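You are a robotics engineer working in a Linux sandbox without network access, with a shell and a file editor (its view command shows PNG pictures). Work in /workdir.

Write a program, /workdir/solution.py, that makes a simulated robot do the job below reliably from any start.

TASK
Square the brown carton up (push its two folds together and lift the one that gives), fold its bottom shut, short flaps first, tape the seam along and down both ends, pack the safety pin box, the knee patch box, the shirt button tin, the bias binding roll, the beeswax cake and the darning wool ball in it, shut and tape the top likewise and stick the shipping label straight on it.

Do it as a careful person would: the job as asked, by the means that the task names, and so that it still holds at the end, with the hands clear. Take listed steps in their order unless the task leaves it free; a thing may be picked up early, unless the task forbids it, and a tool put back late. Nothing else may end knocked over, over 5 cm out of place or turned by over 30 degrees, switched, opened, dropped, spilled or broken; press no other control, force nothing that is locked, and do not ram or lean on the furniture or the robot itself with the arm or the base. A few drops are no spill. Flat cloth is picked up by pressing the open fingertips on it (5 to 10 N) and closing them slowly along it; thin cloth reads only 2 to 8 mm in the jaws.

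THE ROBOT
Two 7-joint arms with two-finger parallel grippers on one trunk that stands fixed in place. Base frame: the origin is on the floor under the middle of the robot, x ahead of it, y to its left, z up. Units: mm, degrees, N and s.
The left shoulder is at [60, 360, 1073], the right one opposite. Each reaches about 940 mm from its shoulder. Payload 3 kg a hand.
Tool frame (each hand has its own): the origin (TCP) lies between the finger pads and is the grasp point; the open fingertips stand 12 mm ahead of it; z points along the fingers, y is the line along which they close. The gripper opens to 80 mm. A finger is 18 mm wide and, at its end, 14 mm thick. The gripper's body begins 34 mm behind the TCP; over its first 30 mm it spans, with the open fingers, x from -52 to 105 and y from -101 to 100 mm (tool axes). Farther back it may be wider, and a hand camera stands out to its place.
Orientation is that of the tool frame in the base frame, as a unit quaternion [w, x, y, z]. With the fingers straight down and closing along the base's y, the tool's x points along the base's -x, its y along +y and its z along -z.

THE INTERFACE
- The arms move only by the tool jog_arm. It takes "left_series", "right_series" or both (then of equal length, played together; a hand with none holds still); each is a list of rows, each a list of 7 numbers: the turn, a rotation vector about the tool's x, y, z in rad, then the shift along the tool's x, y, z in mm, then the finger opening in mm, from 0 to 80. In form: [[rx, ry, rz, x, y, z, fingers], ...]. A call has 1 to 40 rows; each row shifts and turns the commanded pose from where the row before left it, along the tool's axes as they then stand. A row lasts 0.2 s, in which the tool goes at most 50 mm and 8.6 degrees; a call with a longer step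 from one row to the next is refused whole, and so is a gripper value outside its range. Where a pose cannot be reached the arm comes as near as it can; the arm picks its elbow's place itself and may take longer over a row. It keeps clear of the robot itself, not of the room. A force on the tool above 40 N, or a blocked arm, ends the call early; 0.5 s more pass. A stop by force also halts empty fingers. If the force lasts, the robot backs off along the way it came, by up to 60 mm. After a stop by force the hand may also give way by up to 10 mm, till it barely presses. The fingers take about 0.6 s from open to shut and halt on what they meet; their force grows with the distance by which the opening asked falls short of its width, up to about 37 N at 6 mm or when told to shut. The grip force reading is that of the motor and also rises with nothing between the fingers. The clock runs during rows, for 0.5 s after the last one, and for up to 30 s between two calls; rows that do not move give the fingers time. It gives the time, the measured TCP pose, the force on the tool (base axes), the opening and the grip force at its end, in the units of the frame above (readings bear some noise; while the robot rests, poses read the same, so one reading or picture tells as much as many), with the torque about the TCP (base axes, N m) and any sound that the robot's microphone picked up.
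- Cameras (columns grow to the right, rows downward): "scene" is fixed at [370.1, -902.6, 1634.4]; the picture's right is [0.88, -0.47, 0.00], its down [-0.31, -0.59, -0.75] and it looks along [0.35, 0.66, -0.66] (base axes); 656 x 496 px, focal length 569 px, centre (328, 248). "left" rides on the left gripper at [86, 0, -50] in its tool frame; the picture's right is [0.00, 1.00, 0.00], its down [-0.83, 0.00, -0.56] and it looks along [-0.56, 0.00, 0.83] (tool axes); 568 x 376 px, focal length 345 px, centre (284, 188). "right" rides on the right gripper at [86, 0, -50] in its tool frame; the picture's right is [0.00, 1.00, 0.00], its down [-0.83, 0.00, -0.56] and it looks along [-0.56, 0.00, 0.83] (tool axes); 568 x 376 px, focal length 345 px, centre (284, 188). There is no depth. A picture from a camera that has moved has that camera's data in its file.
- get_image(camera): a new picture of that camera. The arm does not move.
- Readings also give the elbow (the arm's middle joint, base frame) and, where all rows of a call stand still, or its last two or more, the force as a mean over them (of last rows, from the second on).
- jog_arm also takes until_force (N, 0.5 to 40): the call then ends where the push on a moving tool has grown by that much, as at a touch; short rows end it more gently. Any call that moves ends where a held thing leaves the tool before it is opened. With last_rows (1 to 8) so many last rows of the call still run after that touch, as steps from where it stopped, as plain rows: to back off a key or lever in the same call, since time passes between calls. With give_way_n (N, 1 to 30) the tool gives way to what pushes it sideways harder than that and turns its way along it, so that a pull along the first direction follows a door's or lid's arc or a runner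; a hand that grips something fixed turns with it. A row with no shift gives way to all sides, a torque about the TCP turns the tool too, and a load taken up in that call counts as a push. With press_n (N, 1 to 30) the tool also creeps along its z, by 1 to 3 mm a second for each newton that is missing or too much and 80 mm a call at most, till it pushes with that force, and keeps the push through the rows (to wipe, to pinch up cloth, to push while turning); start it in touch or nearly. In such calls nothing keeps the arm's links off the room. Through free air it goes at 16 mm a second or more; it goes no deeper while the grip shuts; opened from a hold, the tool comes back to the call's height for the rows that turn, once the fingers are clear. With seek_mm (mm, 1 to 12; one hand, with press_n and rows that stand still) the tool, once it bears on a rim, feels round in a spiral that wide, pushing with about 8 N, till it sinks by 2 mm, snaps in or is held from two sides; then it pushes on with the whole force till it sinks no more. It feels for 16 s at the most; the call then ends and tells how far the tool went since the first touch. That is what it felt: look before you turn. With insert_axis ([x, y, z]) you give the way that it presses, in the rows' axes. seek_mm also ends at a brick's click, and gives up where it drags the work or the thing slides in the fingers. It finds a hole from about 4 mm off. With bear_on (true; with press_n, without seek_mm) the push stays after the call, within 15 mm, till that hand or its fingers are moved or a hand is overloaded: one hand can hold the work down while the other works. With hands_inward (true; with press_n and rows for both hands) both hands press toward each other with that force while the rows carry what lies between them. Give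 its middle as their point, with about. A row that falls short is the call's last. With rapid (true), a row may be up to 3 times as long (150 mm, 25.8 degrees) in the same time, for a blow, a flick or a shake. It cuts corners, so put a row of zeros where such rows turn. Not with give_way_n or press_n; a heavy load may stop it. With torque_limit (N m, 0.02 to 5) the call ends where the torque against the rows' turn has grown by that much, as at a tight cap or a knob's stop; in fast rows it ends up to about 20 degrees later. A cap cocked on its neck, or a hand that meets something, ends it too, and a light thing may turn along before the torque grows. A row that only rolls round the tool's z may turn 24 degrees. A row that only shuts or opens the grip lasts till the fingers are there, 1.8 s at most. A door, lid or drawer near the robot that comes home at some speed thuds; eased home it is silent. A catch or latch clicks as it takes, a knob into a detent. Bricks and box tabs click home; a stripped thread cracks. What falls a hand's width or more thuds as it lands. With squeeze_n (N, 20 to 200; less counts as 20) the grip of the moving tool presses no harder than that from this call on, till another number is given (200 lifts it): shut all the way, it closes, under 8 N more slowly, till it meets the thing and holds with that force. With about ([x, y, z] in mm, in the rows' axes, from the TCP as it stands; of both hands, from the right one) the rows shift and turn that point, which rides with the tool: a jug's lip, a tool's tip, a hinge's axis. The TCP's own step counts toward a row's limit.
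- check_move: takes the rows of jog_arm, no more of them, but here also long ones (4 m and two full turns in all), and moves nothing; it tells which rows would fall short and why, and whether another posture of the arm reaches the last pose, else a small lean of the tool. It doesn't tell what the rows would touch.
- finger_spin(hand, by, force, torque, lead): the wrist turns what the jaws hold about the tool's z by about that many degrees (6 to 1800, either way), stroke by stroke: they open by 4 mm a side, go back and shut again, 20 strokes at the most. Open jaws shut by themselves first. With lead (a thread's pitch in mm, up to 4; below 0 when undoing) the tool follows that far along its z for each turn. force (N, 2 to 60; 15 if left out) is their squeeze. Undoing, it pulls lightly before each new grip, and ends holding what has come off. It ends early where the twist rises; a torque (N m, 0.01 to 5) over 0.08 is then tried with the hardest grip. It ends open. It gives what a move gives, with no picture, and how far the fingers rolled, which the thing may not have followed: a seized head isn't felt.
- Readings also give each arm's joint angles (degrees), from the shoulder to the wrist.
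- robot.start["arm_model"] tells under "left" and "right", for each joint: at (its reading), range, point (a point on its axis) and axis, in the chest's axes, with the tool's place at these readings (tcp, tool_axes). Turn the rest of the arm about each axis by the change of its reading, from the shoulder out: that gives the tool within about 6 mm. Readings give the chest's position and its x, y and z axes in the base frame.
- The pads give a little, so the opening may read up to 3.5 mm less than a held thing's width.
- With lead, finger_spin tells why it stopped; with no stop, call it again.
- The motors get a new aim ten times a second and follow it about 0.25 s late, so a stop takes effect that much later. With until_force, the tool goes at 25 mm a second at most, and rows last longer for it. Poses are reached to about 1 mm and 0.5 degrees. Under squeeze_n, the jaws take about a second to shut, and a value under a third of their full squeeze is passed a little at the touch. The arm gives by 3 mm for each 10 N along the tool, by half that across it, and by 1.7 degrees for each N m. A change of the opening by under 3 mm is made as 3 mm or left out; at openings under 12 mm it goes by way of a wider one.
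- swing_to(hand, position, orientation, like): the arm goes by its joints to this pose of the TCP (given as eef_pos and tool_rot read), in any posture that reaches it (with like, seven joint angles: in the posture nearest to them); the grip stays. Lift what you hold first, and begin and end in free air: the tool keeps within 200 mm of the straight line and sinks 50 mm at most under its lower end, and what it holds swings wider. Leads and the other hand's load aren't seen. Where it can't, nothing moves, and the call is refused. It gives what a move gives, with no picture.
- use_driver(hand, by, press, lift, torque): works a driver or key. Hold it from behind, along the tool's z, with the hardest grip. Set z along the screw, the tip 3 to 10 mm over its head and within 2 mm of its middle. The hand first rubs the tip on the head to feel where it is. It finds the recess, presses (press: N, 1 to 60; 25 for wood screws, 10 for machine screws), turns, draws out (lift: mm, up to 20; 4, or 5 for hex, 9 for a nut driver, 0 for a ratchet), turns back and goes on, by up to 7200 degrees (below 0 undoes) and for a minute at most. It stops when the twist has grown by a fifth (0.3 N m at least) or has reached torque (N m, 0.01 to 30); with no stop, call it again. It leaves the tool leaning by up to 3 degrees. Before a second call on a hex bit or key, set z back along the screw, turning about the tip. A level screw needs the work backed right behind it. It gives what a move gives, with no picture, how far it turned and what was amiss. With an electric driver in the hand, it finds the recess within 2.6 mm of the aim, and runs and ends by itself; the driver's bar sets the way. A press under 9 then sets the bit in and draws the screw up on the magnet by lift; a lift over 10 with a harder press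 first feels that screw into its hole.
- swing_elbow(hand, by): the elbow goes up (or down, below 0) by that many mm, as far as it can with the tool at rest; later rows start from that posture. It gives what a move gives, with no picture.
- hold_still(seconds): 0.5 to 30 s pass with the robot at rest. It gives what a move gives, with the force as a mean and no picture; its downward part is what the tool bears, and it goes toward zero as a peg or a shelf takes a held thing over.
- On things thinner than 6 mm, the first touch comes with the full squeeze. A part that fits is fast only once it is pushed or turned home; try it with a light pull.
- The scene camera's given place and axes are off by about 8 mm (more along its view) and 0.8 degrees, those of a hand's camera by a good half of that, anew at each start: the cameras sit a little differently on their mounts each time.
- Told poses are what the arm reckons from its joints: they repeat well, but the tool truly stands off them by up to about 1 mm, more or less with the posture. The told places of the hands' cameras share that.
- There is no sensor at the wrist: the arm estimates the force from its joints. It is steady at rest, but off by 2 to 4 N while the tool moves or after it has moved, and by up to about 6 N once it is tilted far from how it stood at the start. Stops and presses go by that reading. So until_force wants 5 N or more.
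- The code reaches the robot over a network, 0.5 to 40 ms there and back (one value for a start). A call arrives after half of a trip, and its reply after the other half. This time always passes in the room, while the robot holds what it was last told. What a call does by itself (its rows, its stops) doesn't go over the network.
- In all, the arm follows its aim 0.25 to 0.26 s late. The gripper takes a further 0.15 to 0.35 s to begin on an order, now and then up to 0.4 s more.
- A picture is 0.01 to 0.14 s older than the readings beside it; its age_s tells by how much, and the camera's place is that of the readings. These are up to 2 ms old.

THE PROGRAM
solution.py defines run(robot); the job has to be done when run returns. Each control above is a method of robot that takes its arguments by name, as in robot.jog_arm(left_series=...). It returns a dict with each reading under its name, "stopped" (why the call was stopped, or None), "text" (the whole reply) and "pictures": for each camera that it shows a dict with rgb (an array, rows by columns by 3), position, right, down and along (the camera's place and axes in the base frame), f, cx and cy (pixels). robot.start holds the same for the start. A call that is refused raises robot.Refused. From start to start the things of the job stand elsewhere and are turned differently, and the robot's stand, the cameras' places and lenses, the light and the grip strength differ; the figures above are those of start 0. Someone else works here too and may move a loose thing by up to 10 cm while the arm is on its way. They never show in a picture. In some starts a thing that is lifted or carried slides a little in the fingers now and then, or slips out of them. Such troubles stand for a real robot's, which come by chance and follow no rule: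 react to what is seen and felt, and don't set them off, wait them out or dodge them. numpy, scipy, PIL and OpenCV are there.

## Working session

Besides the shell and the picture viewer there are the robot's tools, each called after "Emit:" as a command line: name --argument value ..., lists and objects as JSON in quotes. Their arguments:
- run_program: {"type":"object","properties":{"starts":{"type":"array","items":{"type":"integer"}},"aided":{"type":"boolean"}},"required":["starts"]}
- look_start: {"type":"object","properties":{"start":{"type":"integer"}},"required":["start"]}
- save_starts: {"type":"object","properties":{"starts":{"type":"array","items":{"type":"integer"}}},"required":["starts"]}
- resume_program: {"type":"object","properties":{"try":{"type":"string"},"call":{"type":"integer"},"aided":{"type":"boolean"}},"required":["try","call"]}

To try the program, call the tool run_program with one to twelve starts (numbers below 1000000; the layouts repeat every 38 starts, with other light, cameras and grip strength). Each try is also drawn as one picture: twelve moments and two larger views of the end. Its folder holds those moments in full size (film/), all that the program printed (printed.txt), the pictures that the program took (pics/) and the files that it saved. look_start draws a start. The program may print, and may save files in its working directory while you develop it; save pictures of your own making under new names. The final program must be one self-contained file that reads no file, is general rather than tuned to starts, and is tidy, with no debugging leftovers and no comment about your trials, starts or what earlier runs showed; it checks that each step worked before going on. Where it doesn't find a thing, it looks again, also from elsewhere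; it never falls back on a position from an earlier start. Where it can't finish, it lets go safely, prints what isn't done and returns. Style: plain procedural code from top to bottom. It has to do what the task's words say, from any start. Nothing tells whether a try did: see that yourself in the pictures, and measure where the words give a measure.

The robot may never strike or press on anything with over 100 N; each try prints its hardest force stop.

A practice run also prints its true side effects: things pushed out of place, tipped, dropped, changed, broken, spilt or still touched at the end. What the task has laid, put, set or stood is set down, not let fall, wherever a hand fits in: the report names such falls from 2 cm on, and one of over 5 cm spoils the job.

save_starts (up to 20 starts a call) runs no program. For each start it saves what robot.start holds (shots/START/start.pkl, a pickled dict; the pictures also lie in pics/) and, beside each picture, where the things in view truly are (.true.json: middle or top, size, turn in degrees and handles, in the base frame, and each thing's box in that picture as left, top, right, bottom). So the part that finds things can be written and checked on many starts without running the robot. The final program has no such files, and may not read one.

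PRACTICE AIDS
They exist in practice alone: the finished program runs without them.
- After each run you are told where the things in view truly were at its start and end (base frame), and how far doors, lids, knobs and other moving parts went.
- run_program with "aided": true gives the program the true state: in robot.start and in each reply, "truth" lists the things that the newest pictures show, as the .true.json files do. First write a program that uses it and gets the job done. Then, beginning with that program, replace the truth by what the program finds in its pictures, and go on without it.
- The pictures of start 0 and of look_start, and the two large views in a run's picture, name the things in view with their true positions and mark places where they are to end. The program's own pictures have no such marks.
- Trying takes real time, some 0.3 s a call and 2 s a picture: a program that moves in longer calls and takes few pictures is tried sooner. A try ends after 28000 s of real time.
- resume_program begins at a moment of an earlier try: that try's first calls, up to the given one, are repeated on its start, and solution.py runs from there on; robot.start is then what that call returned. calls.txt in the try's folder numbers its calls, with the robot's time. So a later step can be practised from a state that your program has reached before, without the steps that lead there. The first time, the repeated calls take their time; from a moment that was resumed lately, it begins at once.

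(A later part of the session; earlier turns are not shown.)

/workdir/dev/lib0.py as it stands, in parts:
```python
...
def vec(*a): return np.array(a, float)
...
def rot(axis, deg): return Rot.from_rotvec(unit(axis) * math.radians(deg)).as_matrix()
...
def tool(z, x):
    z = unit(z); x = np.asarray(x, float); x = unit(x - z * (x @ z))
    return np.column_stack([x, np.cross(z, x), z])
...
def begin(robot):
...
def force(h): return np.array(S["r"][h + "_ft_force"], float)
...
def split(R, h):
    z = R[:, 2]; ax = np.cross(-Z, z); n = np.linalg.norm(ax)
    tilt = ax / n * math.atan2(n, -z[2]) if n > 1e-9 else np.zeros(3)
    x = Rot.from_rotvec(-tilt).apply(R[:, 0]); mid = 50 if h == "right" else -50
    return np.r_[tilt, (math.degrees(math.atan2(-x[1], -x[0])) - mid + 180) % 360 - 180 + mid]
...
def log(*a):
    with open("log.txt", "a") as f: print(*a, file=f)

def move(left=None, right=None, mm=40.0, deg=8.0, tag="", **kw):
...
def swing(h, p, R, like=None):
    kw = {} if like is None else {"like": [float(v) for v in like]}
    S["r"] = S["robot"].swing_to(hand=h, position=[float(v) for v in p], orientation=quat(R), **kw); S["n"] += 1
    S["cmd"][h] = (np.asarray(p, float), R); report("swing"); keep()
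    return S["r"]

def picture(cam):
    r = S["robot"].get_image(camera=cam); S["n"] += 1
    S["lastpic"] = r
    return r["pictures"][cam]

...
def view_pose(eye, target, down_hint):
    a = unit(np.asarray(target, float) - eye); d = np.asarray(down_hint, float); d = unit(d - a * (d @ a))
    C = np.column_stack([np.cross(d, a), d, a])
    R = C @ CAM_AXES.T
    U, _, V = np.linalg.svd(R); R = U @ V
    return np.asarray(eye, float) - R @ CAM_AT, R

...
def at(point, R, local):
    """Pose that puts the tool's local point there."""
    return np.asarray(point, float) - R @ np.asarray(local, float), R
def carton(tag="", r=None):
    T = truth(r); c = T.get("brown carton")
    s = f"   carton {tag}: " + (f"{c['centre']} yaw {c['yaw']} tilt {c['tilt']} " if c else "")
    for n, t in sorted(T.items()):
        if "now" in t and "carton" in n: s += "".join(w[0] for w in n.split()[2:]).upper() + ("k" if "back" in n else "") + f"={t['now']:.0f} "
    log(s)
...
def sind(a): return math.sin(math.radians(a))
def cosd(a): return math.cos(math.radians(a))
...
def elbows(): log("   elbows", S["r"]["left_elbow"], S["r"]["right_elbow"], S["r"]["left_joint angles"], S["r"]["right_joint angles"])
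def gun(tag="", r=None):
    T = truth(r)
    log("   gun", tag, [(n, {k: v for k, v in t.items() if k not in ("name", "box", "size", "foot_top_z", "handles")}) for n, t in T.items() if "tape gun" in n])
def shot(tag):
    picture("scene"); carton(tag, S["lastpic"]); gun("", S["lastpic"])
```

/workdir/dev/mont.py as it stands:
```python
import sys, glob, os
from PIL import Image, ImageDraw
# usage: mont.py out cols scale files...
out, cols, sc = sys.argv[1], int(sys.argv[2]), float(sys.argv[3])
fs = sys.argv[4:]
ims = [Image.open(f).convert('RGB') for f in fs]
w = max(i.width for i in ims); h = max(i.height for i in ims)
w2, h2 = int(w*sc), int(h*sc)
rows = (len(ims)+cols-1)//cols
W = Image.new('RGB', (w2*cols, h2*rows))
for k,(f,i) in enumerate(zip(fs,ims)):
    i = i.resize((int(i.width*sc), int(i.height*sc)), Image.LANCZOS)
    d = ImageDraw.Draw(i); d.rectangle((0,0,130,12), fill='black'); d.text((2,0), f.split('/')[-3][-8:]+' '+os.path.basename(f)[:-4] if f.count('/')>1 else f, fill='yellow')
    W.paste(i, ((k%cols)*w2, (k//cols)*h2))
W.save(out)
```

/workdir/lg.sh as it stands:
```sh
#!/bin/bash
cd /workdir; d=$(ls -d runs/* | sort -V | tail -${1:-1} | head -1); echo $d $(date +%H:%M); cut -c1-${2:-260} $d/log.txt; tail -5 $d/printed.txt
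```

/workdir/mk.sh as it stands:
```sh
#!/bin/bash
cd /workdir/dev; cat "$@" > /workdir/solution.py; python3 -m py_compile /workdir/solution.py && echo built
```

```bash
cd /workdir; ./lg.sh 1 300 | sed 's/[A-Z]*TF[k]*=-*[01] //g'; d=$(ls -d runs/* | sort -V | tail -1); python3 dev/mont.py /tmp/m.png 2 1.0 $(ls $d/pics/*.png | tail -2)
```

```text
runs/030_start8 22:54
[89]  t=172 |l 634,13,1061.5 e=4.5/0.4 F=-0.9,2.3,4.8 g=39.5 |r 603,322,1123.3 e=2.7/0.7 F=0.7,0.7,-1.0 g=22.2
   carton : [556.0, 19.0, 1001.0] yaw -87.0 tilt 90 BBFk=90 BWk=91 FBF=90 RBF=90 RW=89 
[90]  t=173 |l 634,13,1061.3 e=7.3/0.5 F=-1.7,3.5,11.0 g=39.5 |r 603,322,1123.3 e=2.7/0.6 F=0.8,0.3,-1.3 g=22.2
   carton : [556.0, 19.0, 1001.0] yaw -87.0 tilt 90 BBFk=90 BWk=91 FBF=90 RBF=90 RW=89 
[91]  t=176 |l 634,13,1061.3 e=7.3/0.5 F=-1.3,3.5,11.0 g=39.5 |r 604,325,1144.6 e=3.6/1.1 F=1.3,0.4,-6.5 g=22.0
   carton : [557.0, 19.0, 1001.0] yaw -87.0 tilt 90 BBFk=90 BWk=91 FBF=90 RBF=90 RW=89 
[92]  t=178 |l 634,13,1061.3 e=7.3/0.5 F=-1.5,3.0,11.5 g=39.5 |r 604,315,1137.0 e=2.6/0.3 F=1.0,3.1,-5.6 g=22.0
   carton : [557.0, 19.0, 1001.0] yaw -87.0 tilt 90 BBFk=90 BWk=91 FBF=90 RBF=90 RW=89 
[93]  t=179 |l 634,13,1061.3 e=7.3/0.5 F=-1.3,3.4,11.1 g=39.5 |r 605,304,1120.8 e=2.9/0.5 F=0.4,2.9,-5.2 g=22.0
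   carton down: [557.0, 19.0, 1001.0] yaw -87.0 tilt 90 BBFk=90 BWk=91 FBF=90 RBF=90 RW=89 
   gun  [('teal tape gun', {'centre': [624.0, 245.0, 1105.0], 'yaw': -82.0, 'tilt': 92})]
   elbows [274.0, 328.0, 1317.9] [179.8, -101.0, 1232.0] [-8.6, 30.7, 50.0, 89.2, -24.5, 71.2, -41.4] [70.6, 46.9, -19.2, 67.3, -93.0, 51.7, -122.1]
[95]  t=181 |l 634,13,1061.3 e=7.3/0.5 F=-1.3,3.5,11.0 g=39.5 |r 606,280,1146.8 e=2.3/0.3 F=-0.3,3.5,-6.9 g=22.0
   carton 40: [557.0, 19.0, 1001.0] yaw -87.0 tilt 90 BBFk=90 BWk=91 FBF=90 RBF=90 RW=89 
[96]  t=182 |l 634,13,1061.3 e=7.3/0.5 F=-1.6,3.3,11.2 g=39.5 |r 607,254,1167.7 e=2.5/0.3 F=0.3,3.3,-6.6 g=22.0
   carton 50: [557.0, 19.0, 1001.0] yaw -87.0 tilt 90 BBFk=90 BWk=91 FBF=90 RBF=90 RW=89 
[97]  t=184 |l 634,11,1061.1 e=7.4/0.7 F=-0.9,-5.5,9.2 g=39.5 |r 605,244,1177.9 e=6.3/0.7 F=-0.6,12.1,-2.9 g=22.0
   carton 55: [556.0, 17.0, 1001.0] yaw -87.0 tilt 90 BBFk=90 BWk=91 FBF=90 RBF=90 RW=89 
[98]  t=187 |l 632,7,1061.2 e=9.2/0.6 F=1.8,-14.5,8.3 g=39.5 |r 602,235,1188.7 e=12.3/1.1 F=-1.8,22.1,2.0 g=22.0
   carton 60: [555.0, 14.0, 1001.0] yaw -88.0 tilt 90 BBFk=90 BWk=91 FBF=90 RBF=90 RW=89 
[99]  t=187 |l 632,7,1061.2 e=9.2/0.6 F=2.0,-14.7,8.2 g=39.5 |r 602,235,1188.9 e=25.5/5.2 F=-1.9,22.0,1.9 g=22.0 <right hand out of reach, approached as far as the arm can: row 1 (row 1: the arm would meet the other arm; short by 5.0 mm and 2.0 degrees)>
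   carton abort: [555.0, 14.0, 1001.0] yaw -88.0 tilt 90 BBFk=90 BWk=91 FBF=90 RBF=90 RW=89 
```

View /tmp/m.png

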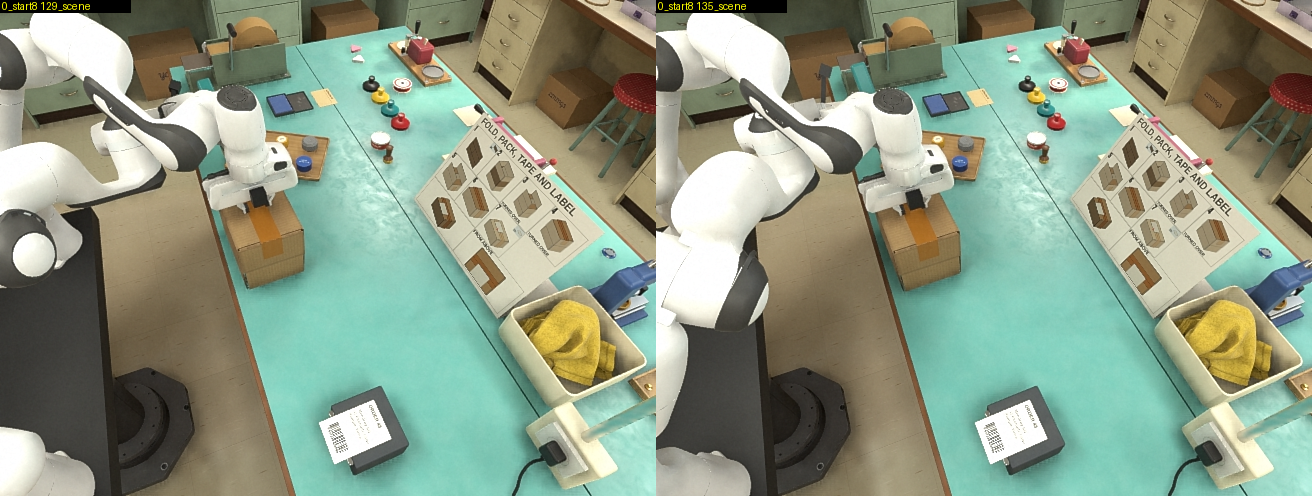

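```bash
cd /workdir; cat > dev/e24.py <<'E'
RESUME = ("030_start8", 90)
C = vec(633, 23, 1051); e = rot(Z, 3) @ Y; l = rot(Z, 3) @ X
def G(a, h, beta): return at(C + e * a + Z * h, tool(l, e * cosd(beta) + Z * sind(beta)), vec(-200.5, -31.5, 13))
B = lambda a, b, h: C + e * a + l * b + Z * h
def go(robot):
    begin(robot)
    R = tool(-Z, e); R1 = rot(Y, -25) @ R
    move(right=[G(113.5 - 1 + 13 * sind(t), -1 + 12 * cosd(t), 30) for t in (0, 30, 60, 90)], mm=4); carton()
    f0 = force("left")[1]; a = 125.5
    while force("left")[1] > f0 - 3 and a > 108:
        a -= 2; move(right=[G(a, -2, 30)])
    log("a", a)
    move(right=[G(a, -25, 30)], mm=4); carton()
    move(right=[G(a, -50, 30)], mm=4); shot("down"); elbows()
    move(right=[G(a, -50, 38)], deg=2)
    move(right=[G(a, -50, 45)], deg=2)
    for a in (135, 150, 165, 180, 195, 210): move(right=[G(a, -50, 45)], mm=5)
    move(right=[G(190, -50, 20)], mm=5)
    move(left=[(B(-10, 0, 120), R), (vec(640, 60, 1290), R1), (vec(620, 300, 1320), R1), (vec(600, 560, 1300), R1)])
    move(right=[G(170, 50, 20), G(0, 60, 60), G(-200, 60, 90)])
    swing("left", *view_pose(vec(560, 370, 1100), vec(630, 130, 1020), -Z)); picture("left")
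E
./mk.sh lib0.py e24.py
```

```text
built
```

Emit:
resume_program --try "030_start8" --call 90 --aided true

```text
start 8: the program ran to its end; ended at 201 s after 23 calls; force stops 0; side effects: kit box back bottom is still touched; kit box front bottom is still touched; kit gun is still touched; picture: runs/031_start8/film.png
truly, at the start (base frame, mm): brown carton middle [655.0, 56.0, 882.0], turned -54.0 degrees; safety pin box middle [681.0, 374.0, 896.0], turned -27.0 degrees; brown carton inside top [623.0, 33.0, 958.0], turned -54.0 degrees; knee patch box middle [760.0, 327.0, 898.0], turned -35.0 degrees; shirt button tin middle [839.0, 280.0, 897.0], turned -27.0 degrees; bias binding roll middle [728.0, 453.0, 899.0], turned -35.0 degrees; beeswax cake middle [807.0, 406.0, 896.0], turned -27.0 degrees; darning wool ball middle [886.0, 359.0, 901.0], turned -35.0 degrees; shipping label middle [669.0, -505.0, 955.0], turned -89.0 degrees; brown carton back bottom flap middle [675.0, -115.0, 891.0], turned to 0.0 degrees (shut 90.0, open 0.0); brown carton front bottom flap middle [587.0, 7.0, 882.0], turned to 0.0 degrees (shut 90.0, open 0.0); brown carton left bottom flap middle [570.0, 37.0, 888.0], turned to 0.0 degrees (shut 90.0, open 0.0); brown carton back wall middle [743.0, -65.0, 891.0], turned to 178.0 degrees (shut 90.0, open 0.0); brown carton left wall middle [635.0, 84.0, 888.0], turned to 2.0 degrees (shut 90.0, open 0.0); teal tape gun middle [729.0, -338.0, 909.0], turned 7.0 degrees; brown carton back top flap middle [811.0, -16.0, 891.0], turned to 0.0 degrees (shut 90.0, open 0.0)
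truly, at the end (base frame, mm): brown carton middle [556.0, 18.0, 1001.0], turned -87.0 degrees; safety pin box middle [681.0, 374.0, 896.0], turned -27.0 degrees; knee patch box middle [760.0, 327.0, 898.0], turned -35.0 degrees; shirt button tin middle [839.0, 280.0, 897.0], turned -27.0 degrees; bias binding roll middle [728.0, 453.0, 899.0], turned -35.0 degrees; beeswax cake middle [807.0, 406.0, 896.0], turned -27.0 degrees; darning wool ball middle [886.0, 359.0, 901.0], turned -35.0 degrees; shipping label middle [669.0, -505.0, 955.0], turned -89.0 degrees; brown carton back bottom flap middle [672.0, 22.0, 1047.0], turned to 89.6 degrees (shut 90.0, open 0.0); brown carton front bottom flap middle [595.0, 20.0, 1047.0], turned to 90.0 degrees (shut 90.0, open 0.0); brown carton right bottom flap middle [637.0, -52.0, 1043.0], turned to 89.7 degrees (shut 90.0, open 0.0); teal tape gun middle [620.0, 312.0, 1103.0], turned -82.0 degrees; brown carton back wall middle [710.0, 24.0, 1001.0], turned to 90.7 degrees (shut 90.0, open 0.0); brown carton right wall middle [639.0, -91.0, 1001.0], turned to 89.3 degrees (shut 90.0, open 0.0); brown carton front top flap middle [557.0, 18.0, 918.0], turned to 0.2 degrees (shut 90.0, open 0.0); brown carton right top flap middle [638.0, -90.0, 922.0], turned to 0.6 degrees (shut 90.0, open 0.0)
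truly, parts that move: brown carton back bottom flap turns from 90 (shut) to 0 (open) degrees: 0 at the start, 0 to 89.6 on the way, 89.6 at the end; brown carton front bottom flap turns from 90 (shut) to 0 (open) degrees: 0 at the start, 0 to 90 on the way, 90 at the end; brown carton left bottom flap turns from 90 (shut) to 0 (open) degrees: 0 at the start, 0 to 0 on the way, 0 at the end; brown carton back wall turns from 90 (shut) to 0 (open) degrees: 178 at the start, 90.7 to 178 on the way, 90.7 at the end; brown carton left wall turns from 90 (shut) to 0 (open) degrees: 2 at the start, 2 to 2 on the way, 2 at the end; brown carton back top flap turns from 90 (shut) to 0 (open) degrees: 0 at the start, 0 to 0 on the way, 0 at the end; gummed tape dispenser lever turns from 0 (shut) to 65 (open) degrees: -0 at the start, -0 to -0 on the way, -0 at the end; brown carton right bottom flap turns from 90 (shut) to 0 (open) degrees: 89.7 at the start, 89.7 to 89.7 on the way, 89.7 at the end
```

```bash
cd /workdir; ./lg.sh 1 300 | sed 's/[A-Z]*TF[k]*=-*[01] //g'; d=$(ls -d runs/* | sort -V | tail -1); python3 dev/mont.py /tmp/m.png 2 1.0 $(ls $d/pics/*.png | tail -2)
```

```text
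runs/031_start8 22:57
[91]  t=178 |l 634,13,1061.3 e=7.3/0.5 F=-1.1,3.4,10.9 g=39.5 |r 604,306,1174.6 e=3.0/1.0 F=0.8,1.2,-6.5 g=22.0
   carton : [557.0, 19.0, 1001.0] yaw -87.0 tilt 90 BBFk=90 BWk=91 FBF=90 RBF=90 RW=89 
[92]  t=179 |l 634,13,1061.3 e=7.3/0.5 F=-1.2,3.0,10.8 g=39.5 |r 605,304,1174.4 e=2.3/0.5 F=0.0,2.3,-5.6 g=22.0
[93]  t=180 |l 634,13,1061.3 e=7.3/0.5 F=-1.1,3.2,10.9 g=39.5 |r 605,303,1173.2 e=3.7/0.8 F=0.5,3.6,-5.9 g=22.0
[94]  t=181 |l 634,13,1061.3 e=7.3/0.5 F=-1.0,2.9,10.8 g=39.5 |r 604,301,1173.1 e=4.1/0.9 F=0.2,5.3,-6.5 g=22.0
[95]  t=182 |l 634,13,1061.3 e=7.3/0.6 F=-1.0,2.7,10.8 g=39.5 |r 604,300,1174.4 e=3.8/1.0 F=0.3,5.6,-6.7 g=22.2 <heard: rip>
[96]  t=182 |l 634,13,1061.3 e=7.3/0.6 F=-0.8,2.7,10.8 g=39.5 |r 605,298,1173.5 e=3.9/1.0 F=0.5,5.8,-6.7 g=22.5
[97]  t=183 |l 634,13,1061.3 e=7.3/0.6 F=-0.9,2.4,10.7 g=39.5 |r 604,296,1174.0 e=4.4/1.0 F=1.0,6.8,-6.5 g=22.8
[98]  t=184 |l 634,13,1061.3 e=7.3/0.6 F=-0.6,1.3,10.6 g=39.5 |r 604,294,1173.8 e=4.1/1.2 F=0.5,6.5,-6.3 g=23.0
[99]  t=184 |l 634,13,1061.3 e=7.3/0.6 F=-0.6,1.9,10.5 g=39.5 |r 605,292,1173.7 e=4.1/1.1 F=1.0,5.9,-6.4 g=23.2
[100]  t=185 |l 634,13,1061.3 e=7.3/0.6 F=-0.5,1.4,10.4 g=39.5 |r 604,290,1173.5 e=4.4/1.1 F=0.4,6.0,-5.8 g=23.5 <heard: rip>
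a 107.5
[101]  t=187 |l 634,13,1061.3 e=7.3/0.6 F=-0.9,1.2,11.1 g=39.5 |r 604,290,1151.5 e=3.8/1.0 F=-0.4,5.4,-5.2 g=23.5 <heard: rip>
   carton : [557.0, 19.0, 1001.0] yaw -87.0 tilt 90 BBFk=90 BWk=91 FBF=90 RBF=90 RW=89 
[102]  t=189 |l 634,13,1061.3 e=7.3/0.6 F=-0.5,1.3,10.4 g=39.5 |r 604,289,1126.2 e=3.8/1.1 F=0.6,5.4,-5.7 g=23.5
   carton down: [556.0, 19.0, 1001.0] yaw -87.0 tilt 90 BBFk=90 BWk=91 FBF=90 RBF=90 RW=89 
   gun  [('teal tape gun', {'centre': [624.0, 232.0, 1104.0], 'yaw': -81.0, 'tilt': 92})]
   elbows [274.0, 328.0, 1317.2] [175.0, -110.0, 1249.0] [-8.5, 30.8, 50.0, 89.1, -24.5, 71.2, -41.3] [71.1, 43.5, -19.7, 72.0, -95.1, 51.2, -118.9]
[104]  t=190 |l 634,13,1061.3 e=7.3/0.5 F=-0.5,1.5,10.4 g=39.5 |r 606,269,1146.7 e=2.9/0.8 F=0.6,5.3,-6.8 g=23.5
[105]  t=191 |l 634,12,1061.3 e=7.3/0.5 F=-0.6,1.2,10.3 g=39.5 |r 607,251,1163.5 e=2.8/0.6 F=1.0,5.6,-6.5 g=23.5 <heard: snap>
[106]  t=193 |l 634,13,1061.3 e=7.3/0.5 F=-0.4,0.8,10.3 g=39.5 |r 606,276,1162.3 e=2.8/0.4 F=1.8,0.3,-7.1 g=23.5
[107]  t=194 |l 634,13,1061.3 e=7.3/0.5 F=-0.6,1.0,10.4 g=39.5 |r 606,291,1162.6 e=2.5/0.5 F=0.6,0.3,-6.4 g=23.5
[108]  t=195 |l 634,13,1061.3 e=7.3/0.5 F=-0.4,1.0,10.3 g=39.5 |r 605,306,1162.2 e=2.9/0.5 F=0.0,0.1,-6.5 g=23.5
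[109]  t=197 |l 634,13,1061.3 e=7.3/0.5 F=-0.3,1.4,10.0 g=39.5 |r 604,321,1162.1 e=3.0/0.4 F=0.5,1.2,-6.7 g=23.5
[110]  t=198 |l 634,13,1061.3 e=7.3/0.5 F=-0.1,0.8,10.0 g=39.5 |r 603,336,1162.7 e=2.4/0.5 F=0.2,0.7,-7.7 g=23.5
[111]  t=199 |l 634,13,1061.2 e=7.2/0.5 F=-0.5,1.0,10.4 g=39.5 |r 602,350,1162.6 e=2.7/0.4 F=1.3,1.9,-7.4 g=23.5
[112]  t=201 |l 634,13,1061.2 e=7.2/0.5 F=-0.7,1.3,10.4 g=39.5 |r 600,370,1124.8 e=32.2/11.0 F=1.7,0.9,-6.5 g=23.5 <right hand out of reach, approached as far as the arm can: row 10 (row 10: the arm is stretched; short by 6.0 mm and 2.0 degrees)>
   carton abort: [556.0, 18.0, 1001.0] yaw -87.0 tilt 90 BBFk=90 BWk=91 FBF=90 RBF=90 RW=89 
```

View /tmp/m.png

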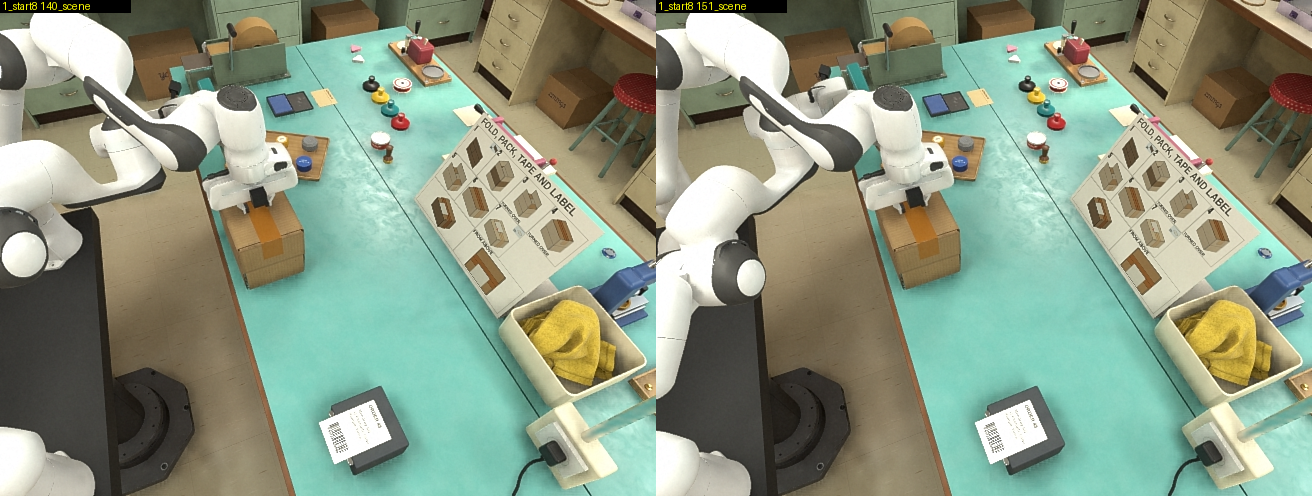

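```bash
cd /workdir; cat > dev/e25.py <<'E'
RESUME = ("031_start8", 111)
C = vec(633, 22, 1051); e = rot(Z, 3) @ Y; l = rot(Z, 3) @ X
def G(a, h, beta): return at(C + e * a + Z * h, tool(l, e * cosd(beta) + Z * sind(beta)), vec(-200.5, -31.5, 13))
B = lambda a, b, h: C + e * a + l * b + Z * h
def go(robot):
    begin(robot)
    R = tool(-Z, e); R1 = rot(Y, -25) @ R
    move(right=[G(150, -50, 30), G(150, -40, 15)], mm=10)
    move(left=[(B(-10, 0, 120), R), (vec(640, 60, 1290), R1), (vec(620, 300, 1320), R1), (vec(600, 560, 1300), R1)])
    c = vec(729, -338, 0); gx = rot(Z, 7) @ X; gy = np.cross(Z, gx)
    Rg = tool(-Z, -gx); P = c - gx * 60 - gy * 18
    move(right=[G(140, 50, 20), G(0, 70, 40), G(-300, 70, 40), (P + Z * 1100, Rg)], deg=6)
    swing("left", *view_pose(vec(560, 370, 1100), vec(630, 130, 1020), -Z)); picture("left"); shot("over")
    move(right=[(P + Z * 960, Rg)], mm=20); picture("right"); gun()
    move(right=[(P + Z * 940, Rg)], mm=5); picture("right"); gun()
    move(right=[(P + Z * 922, Rg)], mm=5); picture("right"); gun()
    move(right=[(None, None, 60)] * 4 + [(P + Z * 1050, Rg)]); shot("laid")
    def H(side, t, roll, d, h):
        z = -side * e
        base = tool(z * cosd(t) - Z * sind(t), -Z)
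        if roll >= 180: base = tool(z * cosd(t) - Z * sind(t), Z)
        elif roll > 0: base = rot(e, roll) @ base
        return (*at(vec(C[0], C[1], h) + side * e * (113.5 + d), base, vec(0, 0, 12)), 80)
    both = lambda L, **k: move(left=[H(1, *w) for w in L], right=[H(-1, *w) for w in L], **k)
    both([(50, 0, 40, 1080), (50, 0, 30, 1005)]); shot("flip ready")
    both([(50, 0, 10, 1005)], mm=5); carton()
    both([(50, 0, 5, 1005)], mm=2); carton()
    both([(50, 0, 3, 1005)], mm=2); carton()
    both([(50, 0, 3, 1100)], mm=15); shot("lifted")
    both([(t, 0, -4 + 9 * sind(t), 1100) for t in (40, 30, 20, 10, 0)], deg=4); shot("level"); elbows()
    both([(0, r, -4, 1100) for r in range(15, 91, 15)], deg=8); shot("half"); elbows()
    both([(0, r, -4, 1100) for r in range(105, 181, 15)], deg=8); shot("turned"); elbows()
E
./mk.sh lib0.py e25.py
```

```text
built
```

Emit:
resume_program --try "031_start8" --call 111 --aided true

```text
start 8: the program ran to its end; ended at 214 s after 4 calls; force stops 0; side effects: kit gun is still touched; picture: runs/032_start8/film.png
truly, at the start (base frame, mm): brown carton middle [655.0, 56.0, 882.0], turned -54.0 degrees; safety pin box middle [681.0, 374.0, 896.0], turned -27.0 degrees; brown carton inside top [623.0, 33.0, 958.0], turned -54.0 degrees; knee patch box middle [760.0, 327.0, 898.0], turned -35.0 degrees; shirt button tin middle [839.0, 280.0, 897.0], turned -27.0 degrees; bias binding roll middle [728.0, 453.0, 899.0], turned -35.0 degrees; beeswax cake middle [807.0, 406.0, 896.0], turned -27.0 degrees; darning wool ball middle [886.0, 359.0, 901.0], turned -35.0 degrees; shipping label middle [669.0, -505.0, 955.0], turned -89.0 degrees; brown carton back bottom flap middle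 [675.0, -115.0, 891.0], turned to 0.0 degrees (shut 90.0, open 0.0); brown carton front bottom flap middle [587.0, 7.0, 882.0], turned to 0.0 degrees (shut 90.0, open 0.0); brown carton left bottom flap middle [570.0, 37.0, 888.0], turned to 0.0 degrees (shut 90.0, open 0.0); brown carton back wall middle [743.0, -65.0, 891.0], turned to 178.0 degrees (shut 90.0, open 0.0); brown carton left wall middle [635.0, 84.0, 888.0], turned to 2.0 degrees (shut 90.0, open 0.0); teal tape gun middle [729.0, -338.0, 909.0], turned 7.0 degrees; brown carton back top flap middle [811.0, -16.0, 891.0], turned to 0.0 degrees (shut 90.0, open 0.0)
truly, at the end (base frame, mm): safety pin box middle [681.0, 374.0, 896.0], turned -27.0 degrees; brown carton inside top [633.0, 22.0, 1041.0], turned -87.0 degrees; knee patch box middle [760.0, 327.0, 898.0], turned -35.0 degrees; shirt button tin middle [839.0, 280.0, 897.0], turned -27.0 degrees; bias binding roll middle [728.0, 453.0, 899.0], turned -35.0 degrees; beeswax cake middle [807.0, 406.0, 896.0], turned -27.0 degrees; darning wool ball middle [886.0, 359.0, 901.0], turned -35.0 degrees; shipping label middle [669.0, -505.0, 955.0], turned -89.0 degrees; teal tape gun middle [693.0, -292.0, 1208.0], turned -66.0 degrees; brown carton right wall middle [638.0, -90.0, 1001.0], turned to 89.3 degrees (shut 90.0, open 0.0); brown carton back bottom flap middle [672.0, 22.0, 1047.0], turned to 89.6 degrees (shut 90.0, open 0.0); brown carton front bottom flap middle [594.0, 20.0, 1047.0], turned to 90.0 degrees (shut 90.0, open 0.0); brown carton right top flap middle [638.0, -90.0, 922.0], turned to 0.6 degrees (shut 90.0, open 0.0); brown carton back wall middle [710.0, 24.0, 1001.0], turned to 90.7 degrees (shut 90.0, open 0.0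); gummed tape dispenser lever middle [755.0, 772.0, 1066.0], turned to -0.0 degrees (shut 0.0, open 65.0); label feeder middle [694.0, -505.0, 917.0], turned -89.0 degrees
truly, parts that move: brown carton back bottom flap turns from 90 (shut) to 0 (open) degrees: 0 at the start, 0 to 89.6 on the way, 89.6 at the end; brown carton front bottom flap turns from 90 (shut) to 0 (open) degrees: 0 at the start, 0 to 90 on the way, 90 at the end; brown carton left bottom flap turns from 90 (shut) to 0 (open) degrees: 0 at the start, 0 to 0 on the way, 0 at the end; brown carton back wall turns from 90 (shut) to 0 (open) degrees: 178 at the start, 90.7 to 178 on the way, 90.7 at the end; brown carton left wall turns from 90 (shut) to 0 (open) degrees: 2 at the start, 2 to 2 on the way, 2 at the end; brown carton back top flap turns from 90 (shut) to 0 (open) degrees: 0 at the start, 0 to 0 on the way, 0 at the end; brown carton right bottom flap turns from 90 (shut) to 0 (open) degrees: 89.7 at the start, 89.7 to 89.7 on the way, 89.7 at the end; brown carton right wall turns from 90 (shut) to 0 (open) degrees: 89.3 at the start, 89.3 to 89.3 on the way, 89.3 at the end
```

```bash
cd /workdir; ./lg.sh 1 300 | sed 's/[A-Z]*TF[k]*=-*[01] //g'; d=$(ls -d runs/* | sort -V | tail -1); python3 dev/mont.py /tmp/m.png 3 0.9 $(ls $d/pics/*_left.png | tail -1) $(ls $d/pics/*_right.png | tail -3 | sed -n '1p;3p') $(ls $d/pics/*_scene.png | tail -6)
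```

```text
runs/032_start8 22:59
[112]  t=202 |l 634,13,1061.2 e=7.2/0.5 F=-0.4,1.0,10.3 g=39.5 |r 602,355,1091.1 e=2.6/0.4 F=1.1,0.5,-6.4 g=23.5
[113]  t=206 |l 600,563,1299.6 e=3.0/0.2 F=0.7,0.2,-1.1 g=39.8 |r 602,355,1090.2 e=3.4/0.4 F=1.4,1.7,-7.0 g=23.5
[114]  t=214 |l 601,562,1299.4 e=2.2/0.1 F=0.6,1.2,0.4 g=39.8 |r 649,-245,1193.8 e=120.9/68.4 F=0.8,-0.6,-7.3 g=22.0 <right hand out of reach, approached as far as the arm can: row 29 (row 29: joint 5, 6 at its end (1 is at the shoulder); short by 7.0 mm and 4.0 degrees)>
   carton abort: [556.0, 19.0, 1001.0] yaw -87.0 tilt 90 BBFk=90 BWk=91 FBF=90 RBF=90 RW=89 ls: cannot access 'runs/032_start8/pics/*_left.png': No such file or directory
ls: cannot access 'runs/032_start8/pics/*_right.png': No such file or directory
```

View /tmp/m.png

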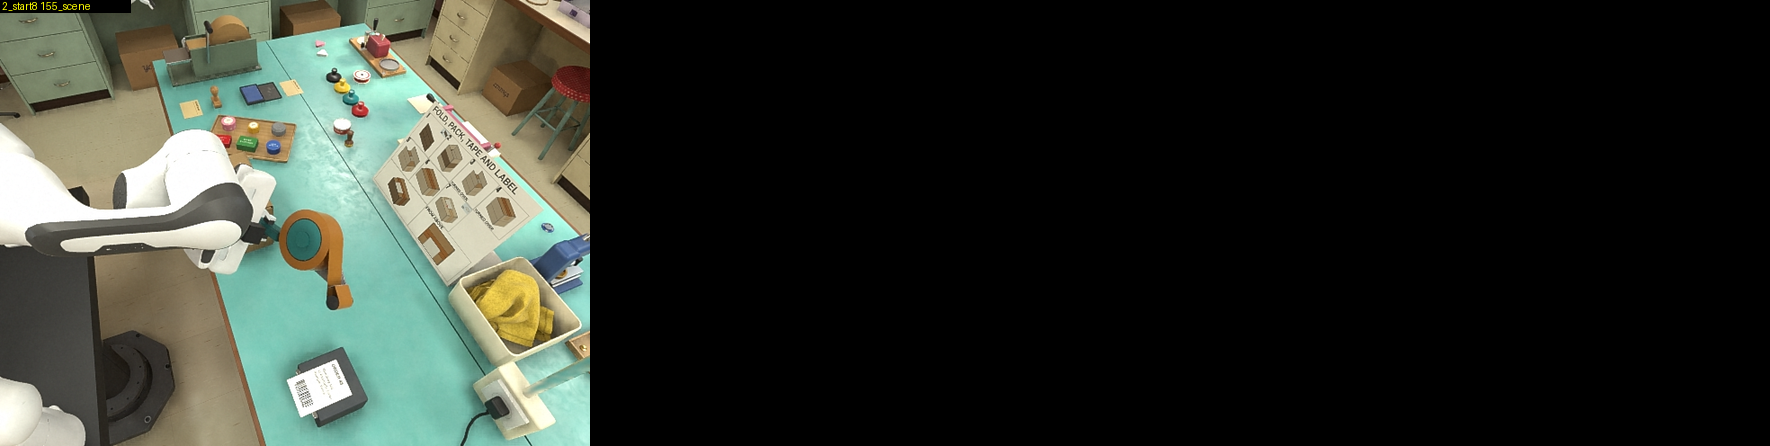

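```bash
cd /workdir; python3 - <<'E'
s=open('dev/e25.py').read()
s=s.replace("G(0, 70, 40), G(-300, 70, 40), (P + Z * 1100, Rg)], deg=6)","G(0, 70, 10), (vec(580, 50, 1180), tool(-Z, e)), (vec(600, -200, 1180), Rg), (P + Z * 1100, Rg)], deg=6); elbows()").replace('("031_start8", 111)','("032_start8", 113)')
s=s.replace("    move(right=[G(150, -50, 30), G(150, -40, 15)], mm=10)\n","").replace("    move(left=[(B(-10, 0, 120), R), (vec(640, 60, 1290), R1), (vec(620, 300, 1320), R1), (vec(600, 560, 1300), R1)])\n","")
open('dev/e25.py','w').write(s)
E
./mk.sh lib0.py e25.py
```

```text
built
```

Emit:
resume_program --try "032_start8" --call 113 --aided true

```text
start 8: the program ran to its end; ended at 212 s after 2 calls; force stops 0; side effects: kit gun is still touched; picture: runs/033_start8/film.png
truly, at the start (base frame, mm): brown carton middle [655.0, 56.0, 882.0], turned -54.0 degrees; safety pin box middle [681.0, 374.0, 896.0], turned -27.0 degrees; brown carton inside top [623.0, 33.0, 958.0], turned -54.0 degrees; knee patch box middle [760.0, 327.0, 898.0], turned -35.0 degrees; shirt button tin middle [839.0, 280.0, 897.0], turned -27.0 degrees; bias binding roll middle [728.0, 453.0, 899.0], turned -35.0 degrees; beeswax cake middle [807.0, 406.0, 896.0], turned -27.0 degrees; darning wool ball middle [886.0, 359.0, 901.0], turned -35.0 degrees; shipping label middle [669.0, -505.0, 955.0], turned -89.0 degrees; brown carton back bottom flap middle [675.0, -115.0, 891.0], turned to 0.0 degrees (shut 90.0, open 0.0); brown carton front bottom flap middle [587.0, 7.0, 882.0], turned to 0.0 degrees (shut 90.0, open 0.0); brown carton left bottom flap middle [570.0, 37.0, 888.0], turned to 0.0 degrees (shut 90.0, open 0.0); brown carton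 back wall middle [743.0, -65.0, 891.0], turned to 178.0 degrees (shut 90.0, open 0.0); brown carton left wall middle [635.0, 84.0, 888.0], turned to 2.0 degrees (shut 90.0, open 0.0); teal tape gun middle [729.0, -338.0, 909.0], turned 7.0 degrees; brown carton back top flap middle [811.0, -16.0, 891.0], turned to 0.0 degrees (shut 90.0, open 0.0)
truly, at the end (base frame, mm): brown carton middle [556.0, 19.0, 1001.0], turned -87.0 degrees; safety pin box middle [681.0, 374.0, 896.0], turned -27.0 degrees; brown carton inside top [633.0, 22.0, 1041.0], turned -87.0 degrees; knee patch box middle [760.0, 327.0, 898.0], turned -35.0 degrees; shirt button tin middle [839.0, 280.0, 897.0], turned -27.0 degrees; beeswax cake middle [807.0, 406.0, 896.0], turned -27.0 degrees; darning wool ball middle [886.0, 359.0, 901.0], turned -35.0 degrees; shipping label middle [669.0, -505.0, 955.0], turned -89.0 degrees; teal tape gun middle [607.0, -21.0, 1151.0], turned -81.0 degrees; brown carton front bottom flap middle [594.0, 20.0, 1047.0], turned to 90.0 degrees (shut 90.0, open 0.0); brown carton back bottom flap middle [672.0, 22.0, 1047.0], turned to 89.6 degrees (shut 90.0, open 0.0); brown carton right bottom flap middle [637.0, -52.0, 1043.0], turned to 89.7 degrees (shut 90.0, open 0.0); brown carton back wall middle [710.0, 24.0, 1001.0], turned to 90.7 degrees (shut 90.0, open 0.0); brown carton right wall middle [638.0, -90.0, 1001.0], turned to 89.3 degrees (shut 90.0, open 0.0); brown carton front top flap middle [556.0, 19.0, 918.0], turned to 0.1 degrees (shut 90.0, open 0.0); brown carton right top flap middle [638.0, -90.0, 922.0], turned to 0.6 degrees (shut 90.0, open 0.0)
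truly, parts that move: brown carton back bottom flap turns from 90 (shut) to 0 (open) degrees: 0 at the start, 0 to 89.6 on the way, 89.6 at the end; brown carton front bottom flap turns from 90 (shut) to 0 (open) degrees: 0 at the start, 0 to 90 on the way, 90 at the end; brown carton left bottom flap turns from 90 (shut) to 0 (open) degrees: 0 at the start, 0 to 0 on the way, 0 at the end; brown carton back wall turns from 90 (shut) to 0 (open) degrees: 178 at the start, 90.7 to 178 on the way, 90.7 at the end; brown carton left wall turns from 90 (shut) to 0 (open) degrees: 2 at the start, 2 to 2 on the way, 2 at the end; brown carton back top flap turns from 90 (shut) to 0 (open) degrees: 0 at the start, 0 to 0 on the way, 0 at the end; brown carton right bottom flap turns from 90 (shut) to 0 (open) degrees: 89.7 at the start, 89.7 to 89.7 on the way, 89.7 at the end; brown carton right wall turns from 90 (shut) to 0 (open) degrees: 89.3 at the start, 89.3 to 89.3 on the way, 89.3 at the end
```

```bash
cd /workdir; ./lg.sh 1 300 | sed 's/[A-Z]*TF[k]*=-*[01] //g'; d=$(ls -d runs/* | sort -V | tail -1); python3 dev/mont.py /tmp/m.png 3 0.9 $(ls $d/pics/*_left.png | tail -1) $(ls $d/pics/*_right.png | tail -3 | sed -n '1p;3p') $(ls $d/pics/*_scene.png | tail -6)
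```

```text
runs/033_start8 23:00
[114]  t=212 |l 601,562,1299.6 e=2.3/0.1 F=0.0,0.7,0.0 g=39.8 |r 582,33,1178.3 e=267.8/87.8 F=-0.7,0.3,-5.0 g=22.0 <right hand out of reach, approached as far as the arm can: row 25 (row 25: joint 7 at its end (1 is at the shoulder); short by 15.0 mm and 6.0 degrees)>
   carton abort: [556.0, 19.0, 1001.0] yaw -87.0 tilt 90 BBFk=90 BWk=91 FBF=90 RBF=90 RW=89 ls: cannot access 'runs/033_start8/pics/*_left.png': No such file or directory
ls: cannot access 'runs/033_start8/pics/*_right.png': No such file or directory
```

View /tmp/m.png

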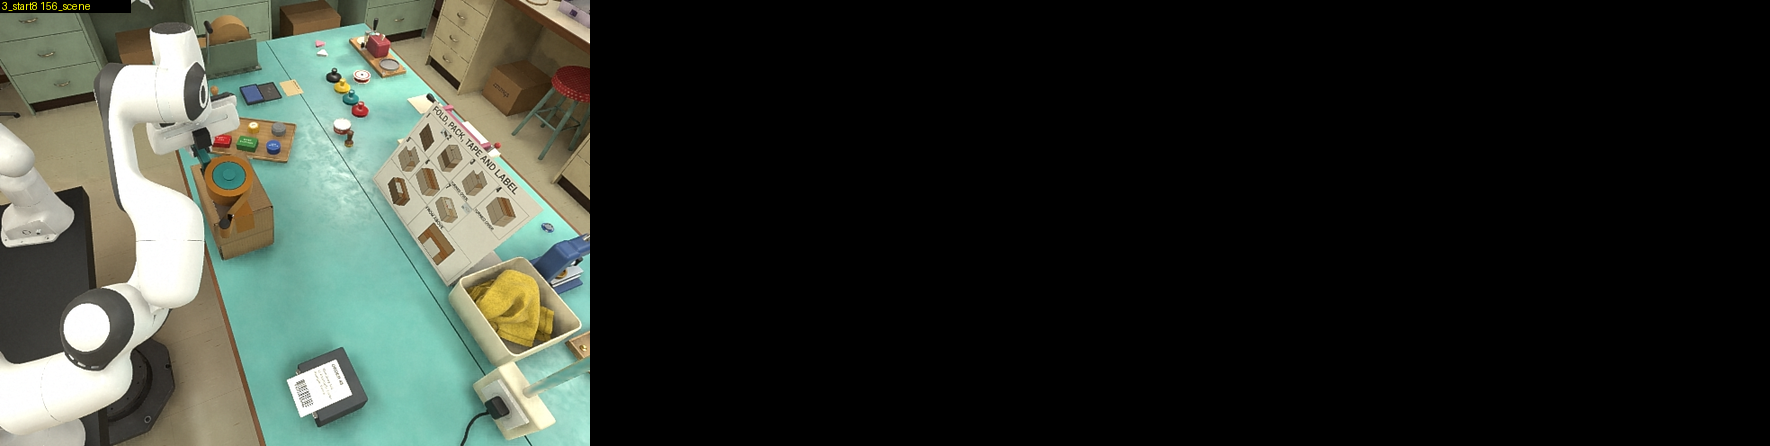

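```bash
cd /workdir; python3 - <<'E'
s=open('dev/e25.py').read()
a=s.index("    move(right=[G(140, 50, 20)"); b=s.index("    swing(\"left\", *view")
s=s[:a]+'''    move(right=[G(140, 50, 20), G(0, 70, 45), G(-230, 40, 85)], deg=6); elbows()
    swing("right", P + Z * 1200, Rg, like=[5, 10, 0, 100, 0, 70, 0]); elbows()
'''+s[b:]
open('dev/e25.py','w').write(s)
E
./mk.sh lib0.py e25.py
```

```text
built
```

Emit:
resume_program --try "032_start8" --call 113 --aided true

```text
start 8: the program crashed; ended at 211 s after 2 calls; force stops 0; side effects: kit gun is still touched; picture: runs/034_start8/film.png
truly, at the start (base frame, mm): brown carton middle [655.0, 56.0, 882.0], turned -54.0 degrees; safety pin box middle [681.0, 374.0, 896.0], turned -27.0 degrees; brown carton inside top [623.0, 33.0, 958.0], turned -54.0 degrees; knee patch box middle [760.0, 327.0, 898.0], turned -35.0 degrees; shirt button tin middle [839.0, 280.0, 897.0], turned -27.0 degrees; bias binding roll middle [728.0, 453.0, 899.0], turned -35.0 degrees; beeswax cake middle [807.0, 406.0, 896.0], turned -27.0 degrees; darning wool ball middle [886.0, 359.0, 901.0], turned -35.0 degrees; shipping label middle [669.0, -505.0, 955.0], turned -89.0 degrees; brown carton back bottom flap middle [675.0, -115.0, 891.0], turned to 0.0 degrees (shut 90.0, open 0.0); brown carton front bottom flap middle [587.0, 7.0, 882.0], turned to 0.0 degrees (shut 90.0, open 0.0); brown carton left bottom flap middle [570.0, 37.0, 888.0], turned to 0.0 degrees (shut 90.0, open 0.0); brown carton back wall middle [743.0, -65.0, 891.0], turned to 178.0 degrees (shut 90.0, open 0.0); brown carton left wall middle [635.0, 84.0, 888.0], turned to 2.0 degrees (shut 90.0, open 0.0); teal tape gun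 middle [729.0, -338.0, 909.0], turned 7.0 degrees; brown carton back top flap middle [811.0, -16.0, 891.0], turned to 0.0 degrees (shut 90.0, open 0.0)
truly, at the end (base frame, mm): safety pin box middle [681.0, 374.0, 896.0], turned -27.0 degrees; brown carton inside top [633.0, 22.0, 1041.0], turned -87.0 degrees; knee patch box middle [760.0, 327.0, 898.0], turned -35.0 degrees; shirt button tin middle [839.0, 280.0, 897.0], turned -27.0 degrees; bias binding roll middle [728.0, 453.0, 899.0], turned -35.0 degrees; beeswax cake middle [807.0, 406.0, 896.0], turned -27.0 degrees; darning wool ball middle [886.0, 359.0, 901.0], turned -35.0 degrees; shipping label middle [669.0, -505.0, 955.0], turned -89.0 degrees; teal tape gun middle [651.0, -244.0, 1231.0], turned -55.0 degrees; brown carton right wall middle [638.0, -90.0, 1001.0], turned to 89.3 degrees (shut 90.0, open 0.0); brown carton front bottom flap middle [594.0, 20.0, 1047.0], turned to 90.0 degrees (shut 90.0, open 0.0); brown carton back bottom flap middle [672.0, 22.0, 1047.0], turned to 89.6 degrees (shut 90.0, open 0.0); gummed tape dispenser lever middle [755.0, 772.0, 1066.0], turned to -0.0 degrees (shut 0.0, open 65.0); brown carton back wall middle [710.0, 24.0, 1001.0], turned to 90.7 degrees (shut 90.0, open 0.0); brown carton right top flap middle [638.0, -90.0, 922.0], turned to 0.6 degrees (shut 90.0, open 0.0); rubber stamp middle [720.0, 610.0, 919.0], turned -90.0 degrees
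truly, parts that move: brown carton back bottom flap turns from 90 (shut) to 0 (open) degrees: 0 at the start, 0 to 89.6 on the way, 89.6 at the end; brown carton front bottom flap turns from 90 (shut) to 0 (open) degrees: 0 at the start, 0 to 90 on the way, 90 at the end; brown carton left bottom flap turns from 90 (shut) to 0 (open) degrees: 0 at the start, 0 to 0 on the way, 0 at the end; brown carton back wall turns from 90 (shut) to 0 (open) degrees: 178 at the start, 90.7 to 178 on the way, 90.7 at the end; brown carton left wall turns from 90 (shut) to 0 (open) degrees: 2 at the start, 2 to 2 on the way, 2 at the end; brown carton back top flap turns from 90 (shut) to 0 (open) degrees: 0 at the start, 0 to 0 on the way, 0 at the end; brown carton right bottom flap turns from 90 (shut) to 0 (open) degrees: 89.7 at the start, 89.7 to 89.7 on the way, 89.7 at the end; brown carton right wall turns from 90 (shut) to 0 (open) degrees: 89.3 at the start, 89.3 to 89.3 on the way, 89.3 at the end
Traceback (most recent call last):
  File "solution.py", line 162, in run
    try: go(robot)
         ~~^^^^^^^
  File "solution.py", line 187, in go
    swing("right", P + Z * 1200, Rg, like=[5, 10, 0, 100, 0, 70, 0]); elbows()
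    ~~~~~^^^^^^^^^^^^^^^^^^^^^^^^^^^^^^^^^^^^^^^^^^^^^^^^^^^^^^^^^^^
  File "solution.py", line 114, in swing
    S["r"] = S["robot"].swing_to(hand=h, position=[float(v) for v in p], orientation=quat(R), **kw); S["n"] += 1
             ~~~~~~~~~~~~~~~~~~~^^^^^^^^^^^^^^^^^^^^^^^^^^^^^^^^^^^^^^^^^^^^^^^^^^^^^^^^^^^^^^^^^^^
Refused: it found no way there; nothing moved
```

```bash
cd /workdir; ./lg.sh 1 300 | sed 's/[A-Z]*TF[k]*=-*[01] //g'; d=$(ls -d runs/* | sort -V | tail -1); python3 dev/mont.py /tmp/m.png 3 0.9 $(ls $d/pics/*_left.png | tail -1) $(ls $d/pics/*_right.png | tail -3 | sed -n '1p;3p') $(ls $d/pics/*_scene.png | tail -6)
```

```text
runs/034_start8 23:02
[114]  t=211 |l 601,562,1299.2 e=2.4/0.1 F=0.8,0.9,0.0 g=39.8 |r 634,-223,1291.5 e=2.5/0.4 F=1.2,0.8,-6.6 g=22.0
   elbows [90.2, 358.9, 1398.0] [70.8, -453.9, 1385.9] [-38.3, -10.3, 13.5, 103.9, 13.9, 63.8, -115.2] [60.6, -24.7, -42.4, 126.8, -141.4, 28.3, -57.5]
           ~~~~~~~~~~~~^^
Refused: it found no way there; nothing movedls: cannot access 'runs/034_start8/pics/*_left.png': No such file or directory
ls: cannot access 'runs/034_start8/pics/*_right.png': No such file or directory
ls: cannot access 'runs/034_start8/pics/*_scene.png': No such file or directory
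Traceback (most recent call last):
  File "/workdir/dev/mont.py", line 7, in <module>
    w = max(i.width for i in ims); h = max(i.height for i in ims)
ValueError: max() iterable argument is empty
```

View /tmp/m.png

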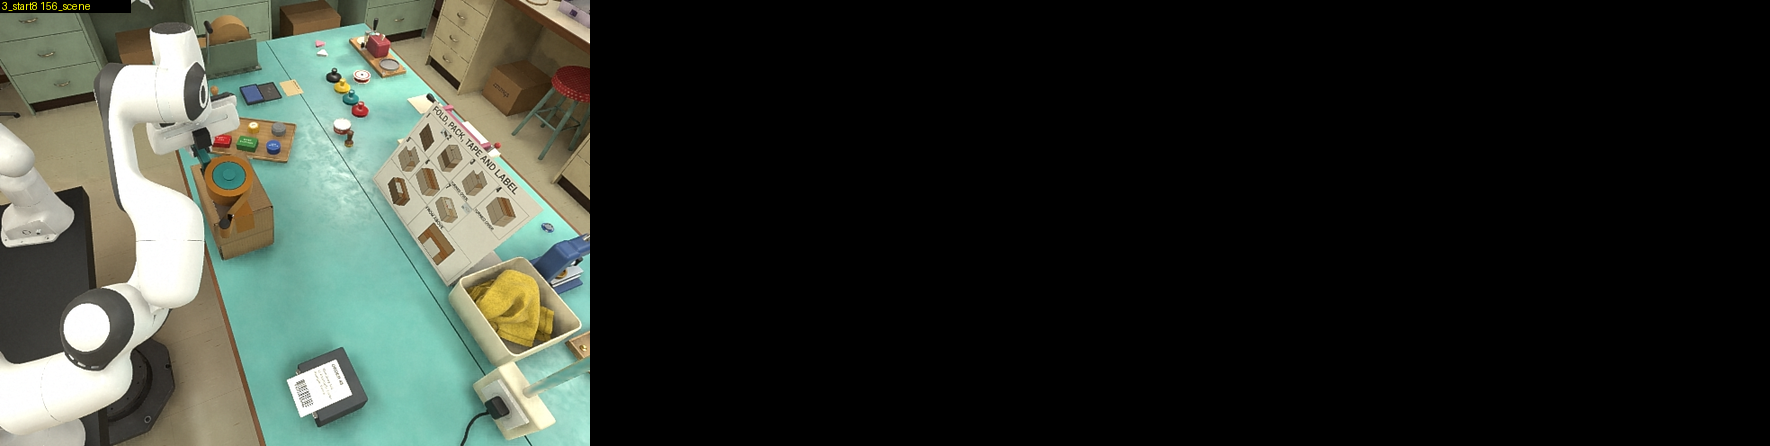

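```bash
cd /workdir; python3 - <<'E'
s=open('dev/lib0.py').read()
s=s.replace('mid = 50 if h == "right" else -50','mid = (50 + 130 * max(0, z[0])) * (1 if h == "right" else -1)')
open('dev/lib0.py','w').write(s)
s=open('dev/e25.py').read()
a=s.index("    move(right=[G(140, 50, 20)"); b=s.index("    swing(\"left\", *view")
s=s[:a]+'''    move(right=[(P + Z * 1200, Rg)], deg=6); elbows()
'''+s[b:]
s=s.replace('("032_start8", 113)','("034_start8", 114)')
open('dev/e25.py','w').write(s)
E
./mk.sh lib0.py e25.py
```

```text
built
```

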